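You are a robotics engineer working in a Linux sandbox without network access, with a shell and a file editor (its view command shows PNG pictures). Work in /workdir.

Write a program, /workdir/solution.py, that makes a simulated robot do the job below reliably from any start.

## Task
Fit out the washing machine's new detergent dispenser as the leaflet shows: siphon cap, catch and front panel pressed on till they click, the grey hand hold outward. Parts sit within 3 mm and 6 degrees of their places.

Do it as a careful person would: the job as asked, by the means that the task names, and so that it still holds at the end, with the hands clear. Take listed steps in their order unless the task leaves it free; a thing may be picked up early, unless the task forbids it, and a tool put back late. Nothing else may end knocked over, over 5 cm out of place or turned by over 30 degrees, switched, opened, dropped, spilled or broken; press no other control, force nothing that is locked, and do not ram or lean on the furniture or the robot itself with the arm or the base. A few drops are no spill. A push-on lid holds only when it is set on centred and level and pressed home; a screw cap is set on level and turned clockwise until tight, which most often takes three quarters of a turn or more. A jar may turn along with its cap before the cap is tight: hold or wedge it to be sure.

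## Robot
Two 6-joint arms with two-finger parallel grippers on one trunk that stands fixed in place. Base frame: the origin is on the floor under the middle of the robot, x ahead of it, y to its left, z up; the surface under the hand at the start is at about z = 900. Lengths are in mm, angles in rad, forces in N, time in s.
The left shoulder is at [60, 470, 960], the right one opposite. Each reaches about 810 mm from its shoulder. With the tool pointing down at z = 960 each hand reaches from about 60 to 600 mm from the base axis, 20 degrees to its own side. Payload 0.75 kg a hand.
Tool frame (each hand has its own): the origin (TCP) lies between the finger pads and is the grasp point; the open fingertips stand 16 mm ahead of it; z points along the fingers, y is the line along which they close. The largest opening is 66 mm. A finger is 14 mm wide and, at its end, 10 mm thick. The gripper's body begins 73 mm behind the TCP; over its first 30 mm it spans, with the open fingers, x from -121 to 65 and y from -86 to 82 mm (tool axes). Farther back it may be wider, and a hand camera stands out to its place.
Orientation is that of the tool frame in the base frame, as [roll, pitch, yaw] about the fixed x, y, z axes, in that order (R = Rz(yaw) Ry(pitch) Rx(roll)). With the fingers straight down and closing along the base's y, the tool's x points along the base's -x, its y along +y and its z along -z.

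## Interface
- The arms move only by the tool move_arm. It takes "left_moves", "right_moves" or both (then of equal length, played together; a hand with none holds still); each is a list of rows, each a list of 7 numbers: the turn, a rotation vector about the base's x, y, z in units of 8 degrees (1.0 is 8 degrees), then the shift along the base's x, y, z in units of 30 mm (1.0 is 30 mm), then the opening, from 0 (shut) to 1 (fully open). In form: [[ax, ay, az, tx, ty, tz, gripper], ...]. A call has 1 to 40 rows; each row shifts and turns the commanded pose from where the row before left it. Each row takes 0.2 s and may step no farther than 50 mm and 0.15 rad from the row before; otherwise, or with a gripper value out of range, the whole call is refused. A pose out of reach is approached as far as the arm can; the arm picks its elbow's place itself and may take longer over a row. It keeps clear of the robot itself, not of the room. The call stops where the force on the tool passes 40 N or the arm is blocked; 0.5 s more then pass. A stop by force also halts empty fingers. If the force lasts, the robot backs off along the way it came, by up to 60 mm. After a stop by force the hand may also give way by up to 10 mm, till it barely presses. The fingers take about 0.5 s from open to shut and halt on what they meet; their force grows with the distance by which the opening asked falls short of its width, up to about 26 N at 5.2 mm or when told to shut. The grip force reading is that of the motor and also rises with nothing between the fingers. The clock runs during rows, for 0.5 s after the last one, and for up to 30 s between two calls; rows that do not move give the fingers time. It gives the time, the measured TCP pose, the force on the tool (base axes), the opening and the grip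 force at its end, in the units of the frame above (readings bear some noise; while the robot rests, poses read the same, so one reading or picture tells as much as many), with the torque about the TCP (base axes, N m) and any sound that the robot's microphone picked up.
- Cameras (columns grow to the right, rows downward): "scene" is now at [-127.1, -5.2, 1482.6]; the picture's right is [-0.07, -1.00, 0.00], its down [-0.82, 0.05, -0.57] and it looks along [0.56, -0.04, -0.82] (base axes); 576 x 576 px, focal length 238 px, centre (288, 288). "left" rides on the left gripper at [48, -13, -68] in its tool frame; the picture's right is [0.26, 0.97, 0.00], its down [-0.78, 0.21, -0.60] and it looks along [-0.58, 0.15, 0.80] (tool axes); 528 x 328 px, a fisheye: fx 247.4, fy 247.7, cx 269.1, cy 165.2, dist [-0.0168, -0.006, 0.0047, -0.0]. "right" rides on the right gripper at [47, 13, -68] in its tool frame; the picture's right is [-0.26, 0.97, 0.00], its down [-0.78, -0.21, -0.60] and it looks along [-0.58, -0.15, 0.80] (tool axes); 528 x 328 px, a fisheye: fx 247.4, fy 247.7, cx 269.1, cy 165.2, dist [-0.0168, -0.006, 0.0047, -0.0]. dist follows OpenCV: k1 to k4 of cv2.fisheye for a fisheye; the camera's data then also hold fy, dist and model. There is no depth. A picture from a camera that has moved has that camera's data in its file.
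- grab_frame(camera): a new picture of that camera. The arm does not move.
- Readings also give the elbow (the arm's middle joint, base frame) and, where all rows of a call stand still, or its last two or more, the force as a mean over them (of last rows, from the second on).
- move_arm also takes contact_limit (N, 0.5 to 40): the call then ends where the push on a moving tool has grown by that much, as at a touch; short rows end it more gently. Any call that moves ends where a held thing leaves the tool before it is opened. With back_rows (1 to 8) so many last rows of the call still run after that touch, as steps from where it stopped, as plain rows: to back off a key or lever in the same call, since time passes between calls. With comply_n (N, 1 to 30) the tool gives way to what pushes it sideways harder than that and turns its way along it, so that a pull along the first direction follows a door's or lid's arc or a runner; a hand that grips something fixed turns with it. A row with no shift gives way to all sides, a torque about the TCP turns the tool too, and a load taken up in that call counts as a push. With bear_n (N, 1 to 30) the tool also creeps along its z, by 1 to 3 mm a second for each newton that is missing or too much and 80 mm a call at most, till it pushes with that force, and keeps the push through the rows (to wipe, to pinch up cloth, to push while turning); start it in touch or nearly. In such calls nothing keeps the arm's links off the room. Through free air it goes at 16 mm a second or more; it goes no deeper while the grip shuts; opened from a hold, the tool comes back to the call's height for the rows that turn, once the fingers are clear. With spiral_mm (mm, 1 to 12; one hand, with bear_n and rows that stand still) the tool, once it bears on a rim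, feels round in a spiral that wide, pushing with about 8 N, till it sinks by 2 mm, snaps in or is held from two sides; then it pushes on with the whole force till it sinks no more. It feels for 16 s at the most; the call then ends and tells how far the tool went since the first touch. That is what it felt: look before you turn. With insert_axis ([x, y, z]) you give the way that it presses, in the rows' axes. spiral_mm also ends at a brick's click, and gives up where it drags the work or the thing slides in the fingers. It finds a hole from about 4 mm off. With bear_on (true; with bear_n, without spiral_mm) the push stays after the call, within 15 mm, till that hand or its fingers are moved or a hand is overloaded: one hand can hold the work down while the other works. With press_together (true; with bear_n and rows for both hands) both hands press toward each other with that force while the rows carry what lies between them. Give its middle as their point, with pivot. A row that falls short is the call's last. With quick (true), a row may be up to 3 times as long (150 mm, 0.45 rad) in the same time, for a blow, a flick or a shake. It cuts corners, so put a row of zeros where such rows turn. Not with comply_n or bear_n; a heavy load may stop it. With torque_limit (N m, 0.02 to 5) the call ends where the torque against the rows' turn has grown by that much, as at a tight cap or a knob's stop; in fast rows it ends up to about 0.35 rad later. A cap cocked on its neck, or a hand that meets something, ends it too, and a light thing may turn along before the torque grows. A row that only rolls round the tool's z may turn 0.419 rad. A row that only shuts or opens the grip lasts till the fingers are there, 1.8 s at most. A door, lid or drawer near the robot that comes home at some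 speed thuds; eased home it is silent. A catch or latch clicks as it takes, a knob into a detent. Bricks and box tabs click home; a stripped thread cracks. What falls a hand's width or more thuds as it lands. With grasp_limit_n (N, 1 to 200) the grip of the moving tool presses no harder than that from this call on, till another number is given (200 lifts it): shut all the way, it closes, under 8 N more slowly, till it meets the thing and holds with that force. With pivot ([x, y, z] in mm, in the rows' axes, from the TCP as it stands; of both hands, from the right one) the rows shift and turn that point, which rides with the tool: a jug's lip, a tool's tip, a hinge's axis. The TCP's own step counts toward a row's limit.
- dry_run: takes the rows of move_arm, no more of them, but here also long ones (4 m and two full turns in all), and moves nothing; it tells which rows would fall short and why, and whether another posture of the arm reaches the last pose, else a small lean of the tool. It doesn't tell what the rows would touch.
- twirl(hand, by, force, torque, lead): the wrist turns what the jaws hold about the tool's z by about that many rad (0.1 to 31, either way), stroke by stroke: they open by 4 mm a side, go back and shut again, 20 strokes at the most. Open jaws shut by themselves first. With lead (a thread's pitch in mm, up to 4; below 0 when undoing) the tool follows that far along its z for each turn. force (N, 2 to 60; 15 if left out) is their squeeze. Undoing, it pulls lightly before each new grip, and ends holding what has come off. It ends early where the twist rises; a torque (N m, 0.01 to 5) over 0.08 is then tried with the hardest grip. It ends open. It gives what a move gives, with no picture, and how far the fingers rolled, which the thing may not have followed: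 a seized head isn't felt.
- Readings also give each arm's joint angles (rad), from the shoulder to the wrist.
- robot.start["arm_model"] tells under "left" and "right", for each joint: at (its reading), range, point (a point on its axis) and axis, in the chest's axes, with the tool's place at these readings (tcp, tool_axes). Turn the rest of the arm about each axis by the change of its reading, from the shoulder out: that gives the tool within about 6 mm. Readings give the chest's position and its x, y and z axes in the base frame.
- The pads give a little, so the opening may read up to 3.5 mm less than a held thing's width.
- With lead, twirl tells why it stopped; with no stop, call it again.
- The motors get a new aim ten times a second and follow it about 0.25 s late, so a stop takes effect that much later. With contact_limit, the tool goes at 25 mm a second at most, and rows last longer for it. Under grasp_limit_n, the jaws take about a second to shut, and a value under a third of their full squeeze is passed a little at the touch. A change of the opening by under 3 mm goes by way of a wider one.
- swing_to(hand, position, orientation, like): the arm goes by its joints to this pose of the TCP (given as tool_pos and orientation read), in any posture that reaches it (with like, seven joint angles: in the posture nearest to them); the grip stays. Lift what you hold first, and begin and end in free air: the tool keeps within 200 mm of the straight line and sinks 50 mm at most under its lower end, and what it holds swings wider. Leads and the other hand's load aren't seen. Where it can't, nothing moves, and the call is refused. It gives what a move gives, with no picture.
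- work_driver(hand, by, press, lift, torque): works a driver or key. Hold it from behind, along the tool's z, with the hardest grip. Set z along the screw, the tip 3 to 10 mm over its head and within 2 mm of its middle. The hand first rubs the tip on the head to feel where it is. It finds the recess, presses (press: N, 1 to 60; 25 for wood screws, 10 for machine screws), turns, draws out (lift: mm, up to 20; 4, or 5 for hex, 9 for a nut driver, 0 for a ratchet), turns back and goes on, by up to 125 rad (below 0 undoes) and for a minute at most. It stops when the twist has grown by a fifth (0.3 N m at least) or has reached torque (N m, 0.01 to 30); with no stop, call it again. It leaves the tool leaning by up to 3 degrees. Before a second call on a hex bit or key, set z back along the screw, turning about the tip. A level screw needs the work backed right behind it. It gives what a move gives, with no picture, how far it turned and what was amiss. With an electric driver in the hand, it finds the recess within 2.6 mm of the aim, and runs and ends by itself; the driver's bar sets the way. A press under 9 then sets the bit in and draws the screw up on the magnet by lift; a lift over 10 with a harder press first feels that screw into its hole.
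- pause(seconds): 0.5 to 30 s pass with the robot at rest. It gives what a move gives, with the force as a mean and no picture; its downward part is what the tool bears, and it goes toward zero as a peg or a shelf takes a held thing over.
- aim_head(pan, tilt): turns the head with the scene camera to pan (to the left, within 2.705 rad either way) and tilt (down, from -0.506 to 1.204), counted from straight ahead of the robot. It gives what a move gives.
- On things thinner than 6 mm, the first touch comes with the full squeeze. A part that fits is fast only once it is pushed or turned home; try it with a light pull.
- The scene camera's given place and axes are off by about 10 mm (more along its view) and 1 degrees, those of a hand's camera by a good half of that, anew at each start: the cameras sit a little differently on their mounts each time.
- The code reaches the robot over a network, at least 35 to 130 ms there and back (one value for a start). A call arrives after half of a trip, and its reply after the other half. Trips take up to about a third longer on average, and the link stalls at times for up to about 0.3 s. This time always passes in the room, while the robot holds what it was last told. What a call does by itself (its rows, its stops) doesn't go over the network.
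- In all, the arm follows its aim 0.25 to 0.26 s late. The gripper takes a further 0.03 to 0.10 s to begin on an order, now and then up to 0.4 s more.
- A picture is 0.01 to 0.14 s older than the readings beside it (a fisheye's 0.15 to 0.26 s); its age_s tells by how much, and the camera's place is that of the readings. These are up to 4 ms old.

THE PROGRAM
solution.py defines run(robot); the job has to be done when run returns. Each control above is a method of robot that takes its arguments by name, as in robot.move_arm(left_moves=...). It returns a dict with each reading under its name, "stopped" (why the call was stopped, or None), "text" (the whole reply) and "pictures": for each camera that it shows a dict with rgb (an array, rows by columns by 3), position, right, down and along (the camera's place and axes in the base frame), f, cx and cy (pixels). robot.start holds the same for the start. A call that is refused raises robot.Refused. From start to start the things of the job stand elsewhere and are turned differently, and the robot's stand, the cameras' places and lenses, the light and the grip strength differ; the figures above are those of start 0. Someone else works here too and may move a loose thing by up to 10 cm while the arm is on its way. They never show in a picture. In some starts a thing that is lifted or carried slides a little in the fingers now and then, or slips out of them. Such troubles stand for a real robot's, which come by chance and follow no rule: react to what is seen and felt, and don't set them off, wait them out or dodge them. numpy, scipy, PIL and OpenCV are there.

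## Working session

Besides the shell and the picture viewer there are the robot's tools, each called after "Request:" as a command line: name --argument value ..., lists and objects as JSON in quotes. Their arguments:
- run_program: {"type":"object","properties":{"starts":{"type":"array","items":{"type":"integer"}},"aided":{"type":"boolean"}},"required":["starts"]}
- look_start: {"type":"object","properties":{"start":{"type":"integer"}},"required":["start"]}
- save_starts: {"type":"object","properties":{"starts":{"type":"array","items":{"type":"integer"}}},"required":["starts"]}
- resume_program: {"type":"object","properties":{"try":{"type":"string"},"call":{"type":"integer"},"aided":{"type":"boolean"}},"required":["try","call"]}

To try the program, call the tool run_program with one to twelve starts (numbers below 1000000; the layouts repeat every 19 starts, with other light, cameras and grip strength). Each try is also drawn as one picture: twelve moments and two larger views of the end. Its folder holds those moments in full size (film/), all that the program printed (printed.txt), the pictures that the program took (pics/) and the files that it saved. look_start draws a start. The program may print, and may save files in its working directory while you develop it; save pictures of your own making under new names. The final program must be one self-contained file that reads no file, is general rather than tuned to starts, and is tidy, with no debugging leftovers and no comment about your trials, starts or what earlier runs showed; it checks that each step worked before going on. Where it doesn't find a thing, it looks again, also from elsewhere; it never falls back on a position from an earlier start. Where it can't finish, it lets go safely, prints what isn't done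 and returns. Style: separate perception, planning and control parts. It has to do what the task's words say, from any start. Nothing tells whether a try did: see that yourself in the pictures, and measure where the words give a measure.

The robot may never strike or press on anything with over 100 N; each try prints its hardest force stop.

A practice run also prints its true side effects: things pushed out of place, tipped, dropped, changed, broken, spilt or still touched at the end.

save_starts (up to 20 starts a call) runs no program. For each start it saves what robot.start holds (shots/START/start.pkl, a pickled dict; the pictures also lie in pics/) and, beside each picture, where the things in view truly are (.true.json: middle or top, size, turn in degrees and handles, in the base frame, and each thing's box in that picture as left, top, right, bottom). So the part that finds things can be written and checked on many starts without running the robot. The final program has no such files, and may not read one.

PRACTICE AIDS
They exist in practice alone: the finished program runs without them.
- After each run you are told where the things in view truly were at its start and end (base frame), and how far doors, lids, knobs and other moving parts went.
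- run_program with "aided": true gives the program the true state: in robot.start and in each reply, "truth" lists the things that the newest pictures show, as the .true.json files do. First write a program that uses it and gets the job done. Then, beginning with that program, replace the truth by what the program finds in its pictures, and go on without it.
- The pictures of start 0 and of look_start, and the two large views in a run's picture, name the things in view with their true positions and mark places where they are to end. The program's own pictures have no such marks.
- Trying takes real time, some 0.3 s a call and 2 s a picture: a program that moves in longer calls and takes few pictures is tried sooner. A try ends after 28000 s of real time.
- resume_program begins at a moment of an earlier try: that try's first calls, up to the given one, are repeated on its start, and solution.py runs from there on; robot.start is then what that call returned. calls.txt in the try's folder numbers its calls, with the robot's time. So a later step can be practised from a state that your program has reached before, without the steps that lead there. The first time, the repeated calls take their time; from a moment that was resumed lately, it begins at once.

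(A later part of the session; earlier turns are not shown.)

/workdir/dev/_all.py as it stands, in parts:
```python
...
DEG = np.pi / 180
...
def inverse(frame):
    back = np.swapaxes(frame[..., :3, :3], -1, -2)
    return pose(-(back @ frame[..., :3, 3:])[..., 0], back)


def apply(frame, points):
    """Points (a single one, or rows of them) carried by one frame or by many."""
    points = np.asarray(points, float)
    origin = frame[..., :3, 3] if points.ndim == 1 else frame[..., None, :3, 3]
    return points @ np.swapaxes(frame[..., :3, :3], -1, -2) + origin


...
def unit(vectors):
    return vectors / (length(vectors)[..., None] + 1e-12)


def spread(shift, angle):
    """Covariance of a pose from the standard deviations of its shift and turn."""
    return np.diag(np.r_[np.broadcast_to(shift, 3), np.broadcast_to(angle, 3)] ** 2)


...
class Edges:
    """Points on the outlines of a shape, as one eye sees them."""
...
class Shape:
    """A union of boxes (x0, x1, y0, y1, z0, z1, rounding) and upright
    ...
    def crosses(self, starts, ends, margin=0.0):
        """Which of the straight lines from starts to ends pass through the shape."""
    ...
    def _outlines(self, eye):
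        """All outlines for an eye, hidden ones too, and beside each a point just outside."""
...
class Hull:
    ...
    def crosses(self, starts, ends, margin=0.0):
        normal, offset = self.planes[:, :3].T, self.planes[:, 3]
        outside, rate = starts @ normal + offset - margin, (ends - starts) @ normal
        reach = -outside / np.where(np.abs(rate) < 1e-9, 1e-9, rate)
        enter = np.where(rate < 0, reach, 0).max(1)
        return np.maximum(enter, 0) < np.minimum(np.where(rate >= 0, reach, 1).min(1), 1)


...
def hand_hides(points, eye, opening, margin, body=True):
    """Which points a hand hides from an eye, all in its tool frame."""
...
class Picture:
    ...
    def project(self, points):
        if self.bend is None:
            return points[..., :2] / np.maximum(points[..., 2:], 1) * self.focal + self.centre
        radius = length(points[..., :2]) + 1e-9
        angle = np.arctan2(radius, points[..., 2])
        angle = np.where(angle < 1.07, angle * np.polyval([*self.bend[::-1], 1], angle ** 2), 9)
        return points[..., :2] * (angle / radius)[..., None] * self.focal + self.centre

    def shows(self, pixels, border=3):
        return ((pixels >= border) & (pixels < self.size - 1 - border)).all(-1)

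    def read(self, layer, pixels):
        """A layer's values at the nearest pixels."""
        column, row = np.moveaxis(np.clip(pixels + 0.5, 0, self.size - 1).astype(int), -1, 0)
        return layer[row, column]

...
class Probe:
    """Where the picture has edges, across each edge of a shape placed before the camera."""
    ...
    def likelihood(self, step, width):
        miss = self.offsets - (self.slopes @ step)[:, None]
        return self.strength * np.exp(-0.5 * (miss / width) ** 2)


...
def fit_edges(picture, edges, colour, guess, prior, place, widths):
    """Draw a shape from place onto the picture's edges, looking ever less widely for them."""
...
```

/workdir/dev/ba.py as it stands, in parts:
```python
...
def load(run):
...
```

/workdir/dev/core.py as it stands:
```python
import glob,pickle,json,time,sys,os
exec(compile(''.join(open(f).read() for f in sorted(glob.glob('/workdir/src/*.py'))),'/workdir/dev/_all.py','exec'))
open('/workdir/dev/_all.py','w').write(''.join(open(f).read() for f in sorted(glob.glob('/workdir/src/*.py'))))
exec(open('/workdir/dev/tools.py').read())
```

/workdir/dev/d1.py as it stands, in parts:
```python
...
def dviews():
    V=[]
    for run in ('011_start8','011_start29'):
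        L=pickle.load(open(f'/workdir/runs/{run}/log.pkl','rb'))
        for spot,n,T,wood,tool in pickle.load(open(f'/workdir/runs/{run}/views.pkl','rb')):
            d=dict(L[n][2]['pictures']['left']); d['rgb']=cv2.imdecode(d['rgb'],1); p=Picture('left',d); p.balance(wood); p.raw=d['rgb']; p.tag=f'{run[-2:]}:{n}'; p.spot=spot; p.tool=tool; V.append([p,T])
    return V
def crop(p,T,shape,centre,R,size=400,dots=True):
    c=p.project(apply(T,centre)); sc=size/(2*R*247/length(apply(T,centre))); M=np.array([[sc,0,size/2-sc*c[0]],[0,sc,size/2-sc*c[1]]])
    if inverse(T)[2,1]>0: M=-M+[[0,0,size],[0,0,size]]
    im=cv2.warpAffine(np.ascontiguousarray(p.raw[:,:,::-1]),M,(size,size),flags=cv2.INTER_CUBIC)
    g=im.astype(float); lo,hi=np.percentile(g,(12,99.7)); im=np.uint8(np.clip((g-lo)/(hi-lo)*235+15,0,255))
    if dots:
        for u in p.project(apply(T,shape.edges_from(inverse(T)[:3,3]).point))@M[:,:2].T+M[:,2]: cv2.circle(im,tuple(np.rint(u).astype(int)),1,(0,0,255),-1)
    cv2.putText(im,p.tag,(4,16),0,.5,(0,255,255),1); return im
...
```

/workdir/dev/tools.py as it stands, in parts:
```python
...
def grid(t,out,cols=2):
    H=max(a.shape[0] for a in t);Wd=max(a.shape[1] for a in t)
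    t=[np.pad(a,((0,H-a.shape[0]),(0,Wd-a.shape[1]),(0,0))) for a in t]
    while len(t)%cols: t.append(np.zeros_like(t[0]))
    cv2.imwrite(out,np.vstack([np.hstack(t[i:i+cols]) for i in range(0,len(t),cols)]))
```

View /workdir/view/a.png

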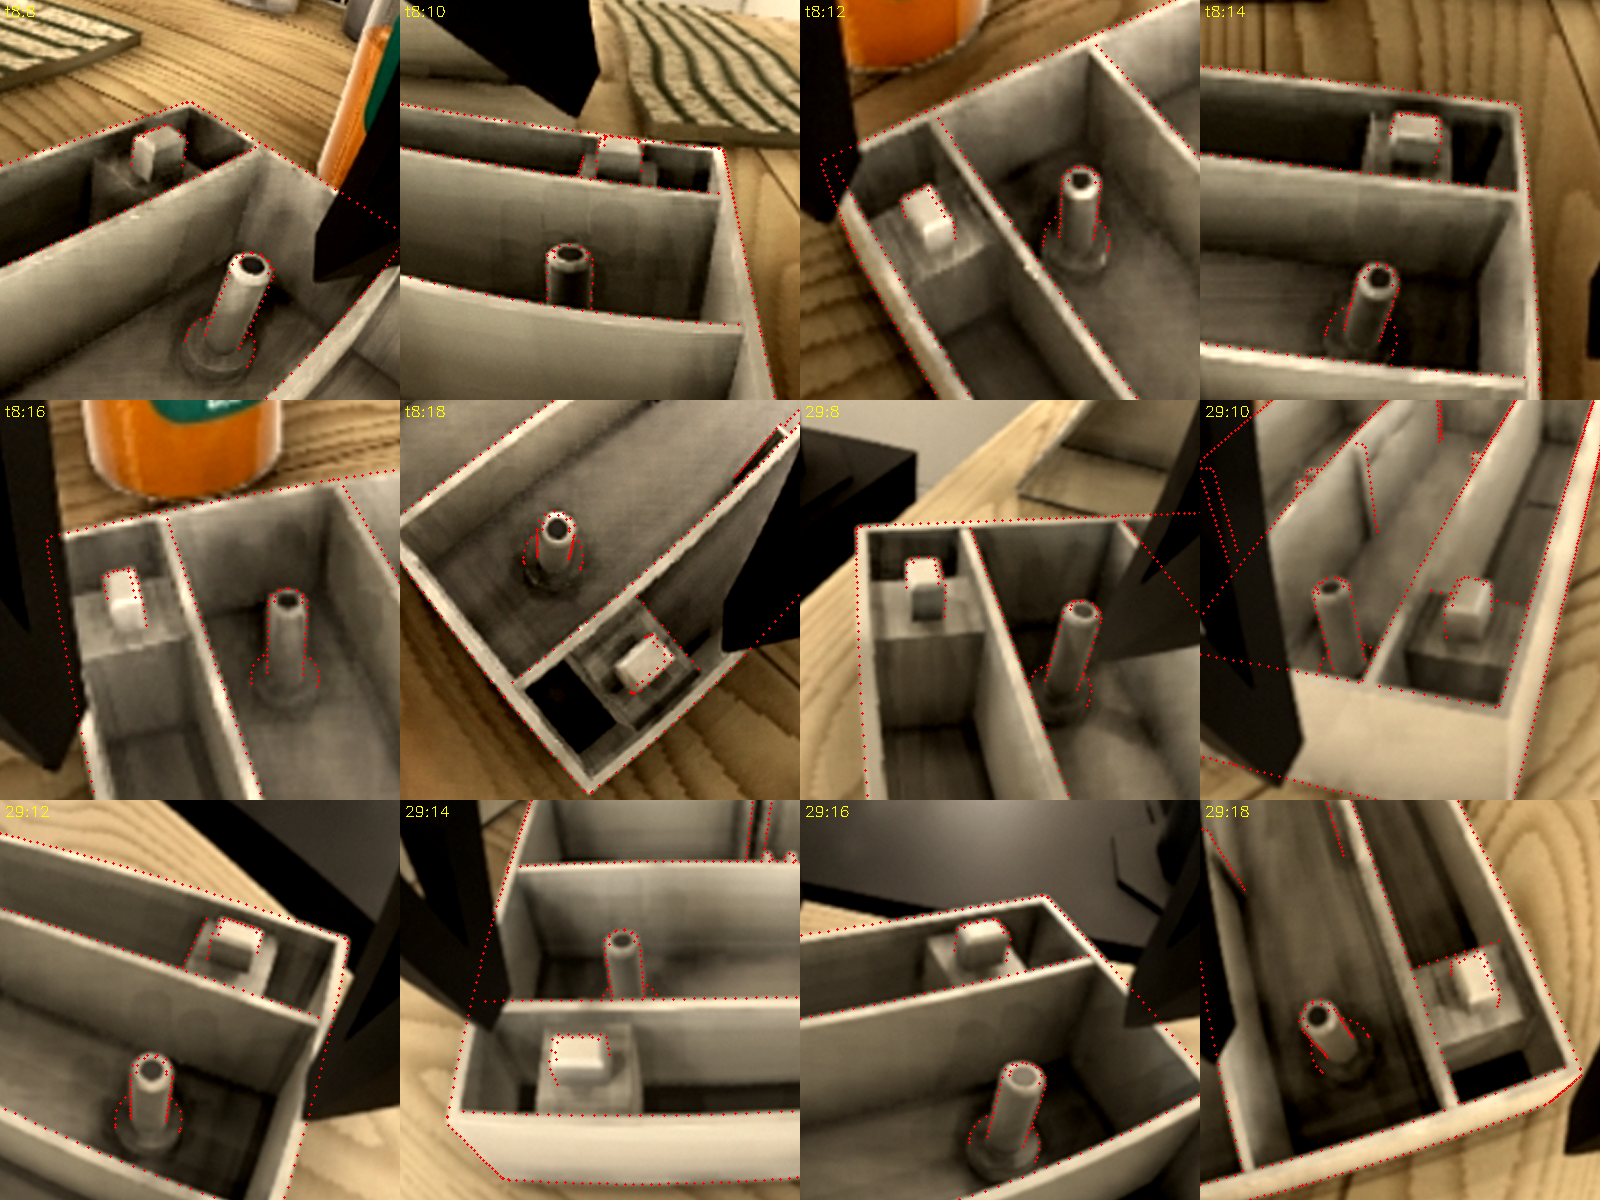

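```bash
cd /workdir; cat > dev/d2.py <<'EOF'
__name__='x'; exec(open('/workdir/dev/d1.py').read())
V=dviews()
G=dict(H=45,t=3,x0=-92,y1=-12.5,y2=38.5,ti=1.5,r=0.0,pl=5,pw=50)
Lp=dict(bx0=76.5,bx1=100,bz=39,px=88,py=53.5,pa=6,pb=4,pr=1.0,ph=51,
   cx=81,cy=13.2,cr=5,ch=40,crr=1.0,kr=9.5,kz=8.7,
   tx=-107,ta=3,tw=30,th=26,tr=1.2,ty=0,
   fx=33,fg=2.3,ft=2.6,fd=5.5,fh=44,ex0=-74,ex1=8,et=2.5,ed=4,eh=44,ld=3.8,lh=31)
def make(P):
    globals().update({'_'+k:v for k,v in P.items()})
    b=[(_x0,118,-70,70,0,3,0),(-118,_x0+1,-_pw,_pw,0,_pl,0)]
    b+=[(x,x+_t,-70,70,0,_H,_r) for x in (_x0,118-_t)]
    b+=[(_x0,118,y,y+_t,0,_H,_r) for y in (-70,70-_t)]+[(_x0,118,y-_ti,y+_ti,0,_H,_r) for y in (_y1,_y2)]
    b+=[(x,x+_ft,ya,yb,1,_fh,0) for x in (_fx-_fg-_ft,_fx+_fg) for ya,yb in ((-69,-70+_t+_fd),(_y1-_ti-_fd,_y1))]
    b+=[(x,x+_et,ya,yb,1,_eh,0) for x in (_ex0-_et,_ex1) for ya,yb in ((_y1,_y1+_ti+_ed),(_y2-_ti-_ed,_y2))]
    b+=[(_ex0-1,_ex1+1,ya,yb,1,_lh,0) for ya,yb in ((_y1,_y1+_ti+_ld),(_y2-_ti-_ld,_y2))]
    b+=[(_bx0,_bx1,_y2,69,1,_bz,0),(_px-_pa,_px+_pa,_py-_pb,_py+_pb,30,_ph,_pr),(_tx-_ta,_tx+_ta,_ty-_tw,_ty+_tw,1,_th,_tr)]
    return Shape(b,[(_cx,_cy,_cr,1,_ch,_crr),(_cx,_cy,_kr,1,_kz,0)],spacing=2.0)
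def edges(p,T,shape,near=None):
    eye=inverse(T)[:3,3]
    point,tangent,inward,of_top,beside=shape._outlines(eye)
    k=p.shows(p.project(apply(T,point)),2)
    if near is not None: k&=near(point)
    point,tangent,inward,of_top,beside=[a[k] for a in (point,tangent,inward,of_top,beside)]
    behind = beside + unit(beside - eye) * 2 * shape.radius
    e=Edges(point,tangent,inward,~shape.crosses(beside,behind),of_top)[~shape.crosses(beside,eye+0*beside)]
    tt=inverse(p.tool)@T
    return e[~hand_hides(apply(tt,e.point),apply(tt,eye),66,1.5,False)]
PR=spread(5,4*DEG)
def score(P,refit,keep=False,near=None):
    sh=make(P); num=den=0
    for v in V:
        e=edges(v[0],v[1],sh,near)
        if len(e)<(8 if refit else 1): continue
        T=fit_edges(v[0],e,'white',v[1],PR,v[1],(0.8,0.6)).place if refit else v[1]
        pr=Probe(v[0],e,'white',T,2)
        if not pr.count: continue
        num+=pr.likelihood(np.zeros(7),0.6).max(1).sum(); den+=pr.count
        if keep: v[1]=T
    return num/den
def descend(P,names,steps,**k):
    for step in steps:
        if k.get('refit'): score(P,True,True)
        best=score(P,**k)
        for n in names:
            for d in (step,-step):
                moved=False
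                while not (n in('r','pr','crr','tr') and P[n]+d<0):
                    s=score({**P,n:P[n]+d},**k)
                    if s<=best+5e-5: break
                    best=s; P[n]+=d; moved=True
                if moved: break
        print(round(best,4),{n:round(P[n],2) for n in names},flush=True)
P={**G,**Lp}
if os.path.exists('dev/dfit.pkl'):
    P0,Ts=pickle.load(open('dev/dfit.pkl','rb')); P.update(P0)
    for v,T in zip(V,Ts): v[1]=T
def box(*b): return lambda p:((p>=np.array(b[0::2]))&(p<=np.array(b[1::2]))).all(1)
t=time.time(); score(P,True,True); print(score(P,True,True),time.time()-t)
for what in sys.argv[1:]:
    if what=='g': descend(P,list(G),(.5,.25,.12),refit=True)
    if what=='l':
        descend(P,'px py pa pb pr'.split(),(.5,.25,.12,.12),refit=False,near=box(78,98,45,62,40,55))
        descend(P,'bx0 bx1 bz'.split(),(1,.5,.25),refit=False,near=box(70,110,42,66,30,40.5))
        descend(P,'cx cy cr ch crr'.split(),(.5,.25,.12,.12),refit=False,near=box(70,92,3,24,14,44))
        descend(P,'kr kz'.split(),(.5,.25),refit=False,near=box(66,96,-2,28,4,12))
        descend(P,'tx ty ta tw th tr'.split(),(.5,.25,.12,.12),refit=False,near=box(-114,-100,-40,40,7,35))
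        descend(P,'fx fg ft fd fh'.split(),(.5,.25,.12),refit=False,near=box(22,44,-66,-15,5,50))
        descend(P,'ex0 ex1 et ed eh ld lh'.split(),(.5,.25,.12),refit=False,near=box(-84,18,-10,36,5,50))
    pickle.dump((P,[v[1] for v in V]),open('dev/dfit.pkl','wb'))
EOF
time timeout 570 python3 dev/d2.py l g l
```

```text
0.6977522856325283 2.956976890563965
0.5838 {'px': 88, 'py': 53.5, 'pa': 6, 'pb': 4, 'pr': 2.0}
0.5911 {'px': 88, 'py': 53.5, 'pa': 6.25, 'pb': 4, 'pr': 2.25}
0.6033 {'px': 87.88, 'py': 53.5, 'pa': 6.25, 'pb': 4.12, 'pr': 2.49}
0.6033 {'px': 87.88, 'py': 53.5, 'pa': 6.25, 'pb': 4.12, 'pr': 2.49}
0.5727 {'bx0': 76.5, 'bx1': 99, 'bz': 39}
0.7513 {'bx0': 77.0, 'bx1': 99, 'bz': 39.5}
0.7513 {'bx0': 77.0, 'bx1': 99, 'bz': 39.5}
0.5452 {'cx': 81, 'cy': 13.2, 'cr': 5, 'ch': 39.5, 'crr': 1.5}
0.5961 {'cx': 81, 'cy': 13.45, 'cr': 5.25, 'ch': 39.25, 'crr': 1.75}
0.5977 {'cx': 81, 'cy': 13.45, 'cr': 5.25, 'ch': 39.25, 'crr': 1.63}
0.6053 {'cx': 81, 'cy': 13.45, 'cr': 5.13, 'ch': 39.61, 'crr': 1.75}
0.3062 {'kr': 9.5, 'kz': 9.2}
0.3099 {'kr': 9.5, 'kz': 8.95}
0.3053 {'tx': -108.5, 'ty': 0, 'ta': 3.5, 'tw': 30, 'th': 25.5, 'tr': 1.2}
0.309 {'tx': -108.5, 'ty': 0, 'ta': 3.5, 'tw': 30, 'th': 25.75, 'tr': 1.2}
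0.309 {'tx': -108.5, 'ty': 0, 'ta': 3.5, 'tw': 30, 'th': 25.75, 'tr': 1.2}
0.309 {'tx': -108.5, 'ty': 0, 'ta': 3.5, 'tw': 30, 'th': 25.75, 'tr': 1.2}
0.4926 {'fx': 33, 'fg': 2.3, 'ft': 3.1, 'fd': 5.5, 'fh': 44}
0.5123 {'fx': 33, 'fg': 2.05, 'ft': 3.1, 'fd': 5.5, 'fh': 43.75}
0.5196 {'fx': 32.88, 'fg': 2.17, 'ft': 2.98, 'fd': 5.5, 'fh': 43.87}
0.41 {'ex0': -73.0, 'ex1': 9.5, 'et': 2.5, 'ed': 4, 'eh': 44.5, 'ld': 4.3, 'lh': 30.5}
0.4242 {'ex0': -73.25, 'ex1': 9.25, 'et': 2.5, 'ed': 4, 'eh': 44.25, 'ld': 4.3, 'lh': 30.75}
0.4248 {'ex0': -73.25, 'ex1': 9.25, 'et': 2.5, 'ed': 4, 'eh': 44.25, 'ld': 4.3, 'lh': 30.87}
0.7375 {'H': 45, 't': 3, 'x0': -92, 'y1': -12.5, 'y2': 38.5, 'ti': 1.5, 'r': 0.0, 'pl': 5.5, 'pw': 50}
0.7494 {'H': 45.25, 't': 3.25, 'x0': -92, 'y1': -12.25, 'y2': 38.5, 'ti': 1.5, 'r': 0.5, 'pl': 5.25, 'pw': 50}
0.7508 {'H': 45.25, 't': 3.25, 'x0': -92, 'y1': -12.37, 'y2': 38.5, 'ti': 1.5, 'r': 0.5, 'pl': 5.25, 'pw': 49.88}
0.5853 {'px': 87.88, 'py': 53.5, 'pa': 6.25, 'pb': 4.12, 'pr': 2.49}
0.5853 {'px': 87.88, 'py': 53.5, 'pa': 6.25, 'pb': 4.12, 'pr': 2.49}
0.5866 {'px': 87.88, 'py': 53.5, 'pa': 6.25, 'pb': 4.12, 'pr': 2.61}
0.5866 {'px': 87.88, 'py': 53.5, 'pa': 6.25, 'pb': 4.12, 'pr': 2.61}
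0.6316 {'bx0': 77.0, 'bx1': 99, 'bz': 39.5}
0.6799 {'bx0': 77.0, 'bx1': 99, 'bz': 39.0}
0.6815 {'bx0': 77.0, 'bx1': 99, 'bz': 39.25}
0.6253 {'cx': 81, 'cy': 13.45, 'cr': 5.13, 'ch': 39.61, 'crr': 1.75}
0.6253 {'cx': 81, 'cy': 13.45, 'cr': 5.13, 'ch': 39.61, 'crr': 1.75}
0.6262 {'cx': 80.88, 'cy': 13.45, 'cr': 5.13, 'ch': 39.61, 'crr': 1.75}
0.6262 {'cx': 80.88, 'cy': 13.45, 'cr': 5.13, 'ch': 39.61, 'crr': 1.75}
0.3115 {'kr': 9.5, 'kz': 8.95}
0.3115 {'kr': 9.5, 'kz': 8.95}
0.3226 {'tx': -108.5, 'ty': 0, 'ta': 3.5, 'tw': 30, 'th': 25.25, 'tr': 1.2}
0.3283 {'tx': -108.5, 'ty': 0.25, 'ta': 3.5, 'tw': 30, 'th': 25.5, 'tr': 1.2}
0.3393 {'tx': -108.38, 'ty': 0.13, 'ta': 3.62, 'tw': 29.88, 'th': 25.38, 'tr': 1.2}
0.3393 {'tx': -108.38, 'ty': 0.13, 'ta': 3.62, 'tw': 29.88, 'th': 25.38, 'tr': 1.2}
0.5201 {'fx': 32.88, 'fg': 2.17, 'ft': 2.98, 'fd': 5.5, 'fh': 43.87}
0.5201 {'fx': 32.88, 'fg': 2.17, 'ft': 2.98, 'fd': 5.5, 'fh': 43.87}
0.5201 {'fx': 32.88, 'fg': 2.17, 'ft': 2.98, 'fd': 5.5, 'fh': 43.87}
0.449 {'ex0': -73.25, 'ex1': 9.25, 'et': 2.5, 'ed': 4, 'eh': 44.25, 'ld': 4.3, 'lh': 30.37}
0.4532 {'ex0': -73.0, 'ex1': 9.25, 'et': 2.5, 'ed': 4, 'eh': 44.25, 'ld': 4.3, 'lh': 30.37}
0.4551 {'ex0': -73.0, 'ex1': 9.25, 'et': 2.5, 'ed': 4, 'eh': 44.13, 'ld': 4.3, 'lh': 30.49}
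real	4m58.988s
user	4m57.808s
sys	0m1.052s
```

```bash
cd /workdir; cat > dev/d3.py <<'EOF'
import sys
A=sys.argv[1:]; sys.argv=sys.argv[:1]
exec(open('/workdir/dev/d2.py').read())
sh=make(P); x=float(A[0])
sel=[(p,T) for p,T in V if p.spot[0]==x]
ims=[crop(p,T,sh,np.array(p.spot,float),float(A[1]),520,len(A)>2) for p,T in sel]
grid(ims[:9],'/workdir/view/a.png',3)
EOF
python3 dev/d3.py -107 55 dots
```

```text
0.751529612909761 2.6484827995300293
```

View /workdir/view/a.png

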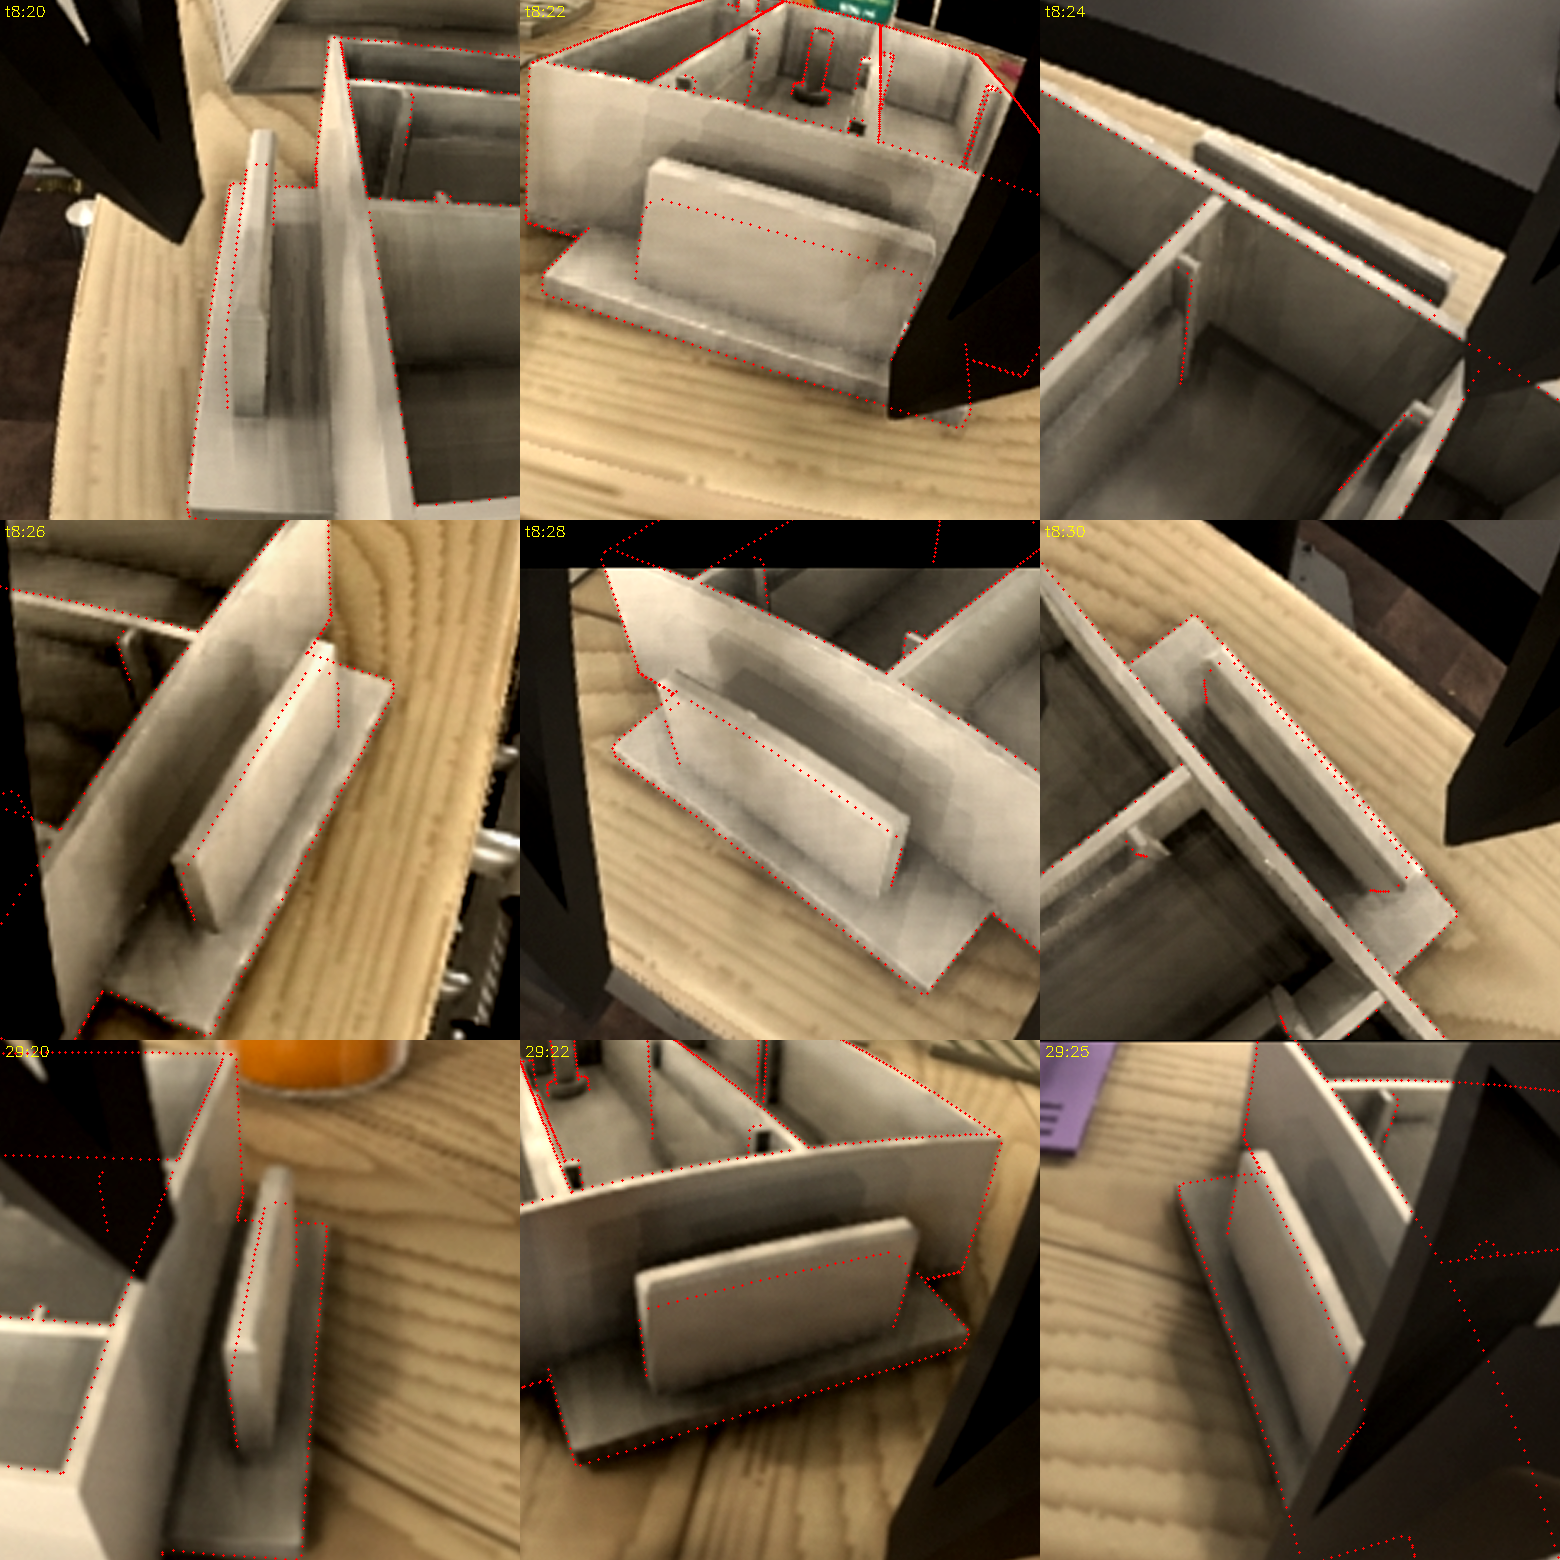

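```bash
cd /workdir; cat > dev/d4.py <<'EOF'
import sys
sys.argv=sys.argv[:1]
exec(open('/workdir/dev/d2.py').read())
best=[]
for th in (31,33,35):
  for tx in (-107.5,-106.5,-105.5):
    Q={**P,'th':th,'tx':tx,'ta':3,'ty':0,'tw':30}; best.append((score(Q,False,near=box(-114,-100,-40,40,7,45)),th,tx))
print(sorted(best)[::-1]); _,P['th'],P['tx']=max(best); P['ta']=3; P['ty']=0
descend(P,'tx ty ta tw th tr'.split(),(.5,.25,.12,.12),refit=False,near=box(-114,-100,-40,40,7,45))
score(P,True,True);score(P,True,True)
descend(P,'tx ty ta tw th tr'.split(),(.25,.12),refit=False,near=box(-114,-100,-40,40,7,45))
pickle.dump((P,[v[1] for v in V]),open('dev/dfit.pkl','wb'))
EOF
python3 dev/d4.py; python3 dev/d3.py 33 45 dots
```

```text
0.751529612909761 2.759979248046875
[(np.float64(0.4380184312315636), 35, -107.5), (np.float64(0.29279439550733616), 33, -107.5), (np.float64(0.25661913583243895), 31, -107.5), (np.float64(0.16135266311435692), 35, -106.5), (np.float64(0.15633251266407117), 31, -106.5), (np.float64(0.13046817547131453), 33, -105.5), (np.float64(0.10377461760124315), 33, -106.5), (np.float64(0.07527366305716267), 31, -105.5), (np.float64(0.07486874608054846), 35, -105.5)]
0.5881 {'tx': -108.0, 'ty': 0, 'ta': 3, 'tw': 30.38, 'th': 34.5, 'tr': 1.2}
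0.5881 {'tx': -108.0, 'ty': 0, 'ta': 3, 'tw': 30.38, 'th': 34.5, 'tr': 1.2}
0.6061 {'tx': -107.88, 'ty': 0, 'ta': 3, 'tw': 30.14, 'th': 34.62, 'tr': 1.08}
0.6066 {'tx': -107.88, 'ty': 0.12, 'ta': 3, 'tw': 30.14, 'th': 34.62, 'tr': 1.08}
0.6588 {'tx': -107.88, 'ty': 0.12, 'ta': 3, 'tw': 30.14, 'th': 34.62, 'tr': 1.08}
0.6588 {'tx': -107.88, 'ty': 0.12, 'ta': 3, 'tw': 30.14, 'th': 34.62, 'tr': 1.08}
0.7641497993705287 3.468553066253662
```

View /workdir/view/a.png

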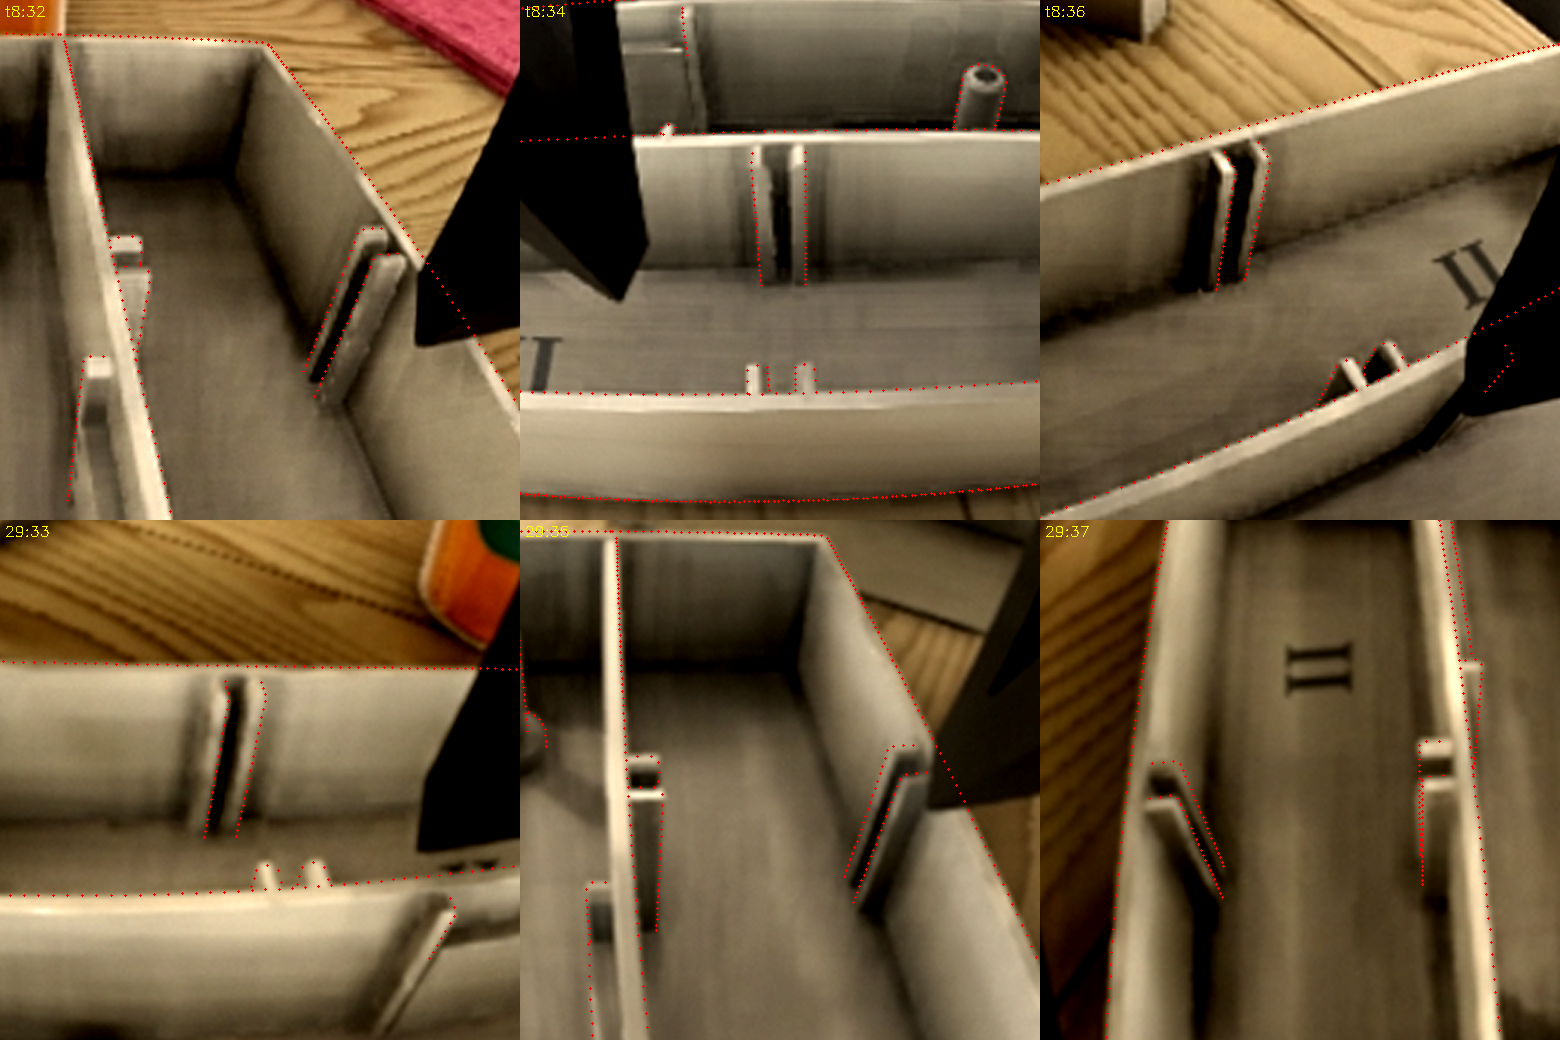

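```bash
cd /workdir; python3 dev/d3.py -33 62 dots
```

```text
0.7641497993705287 3.5026047229766846
```

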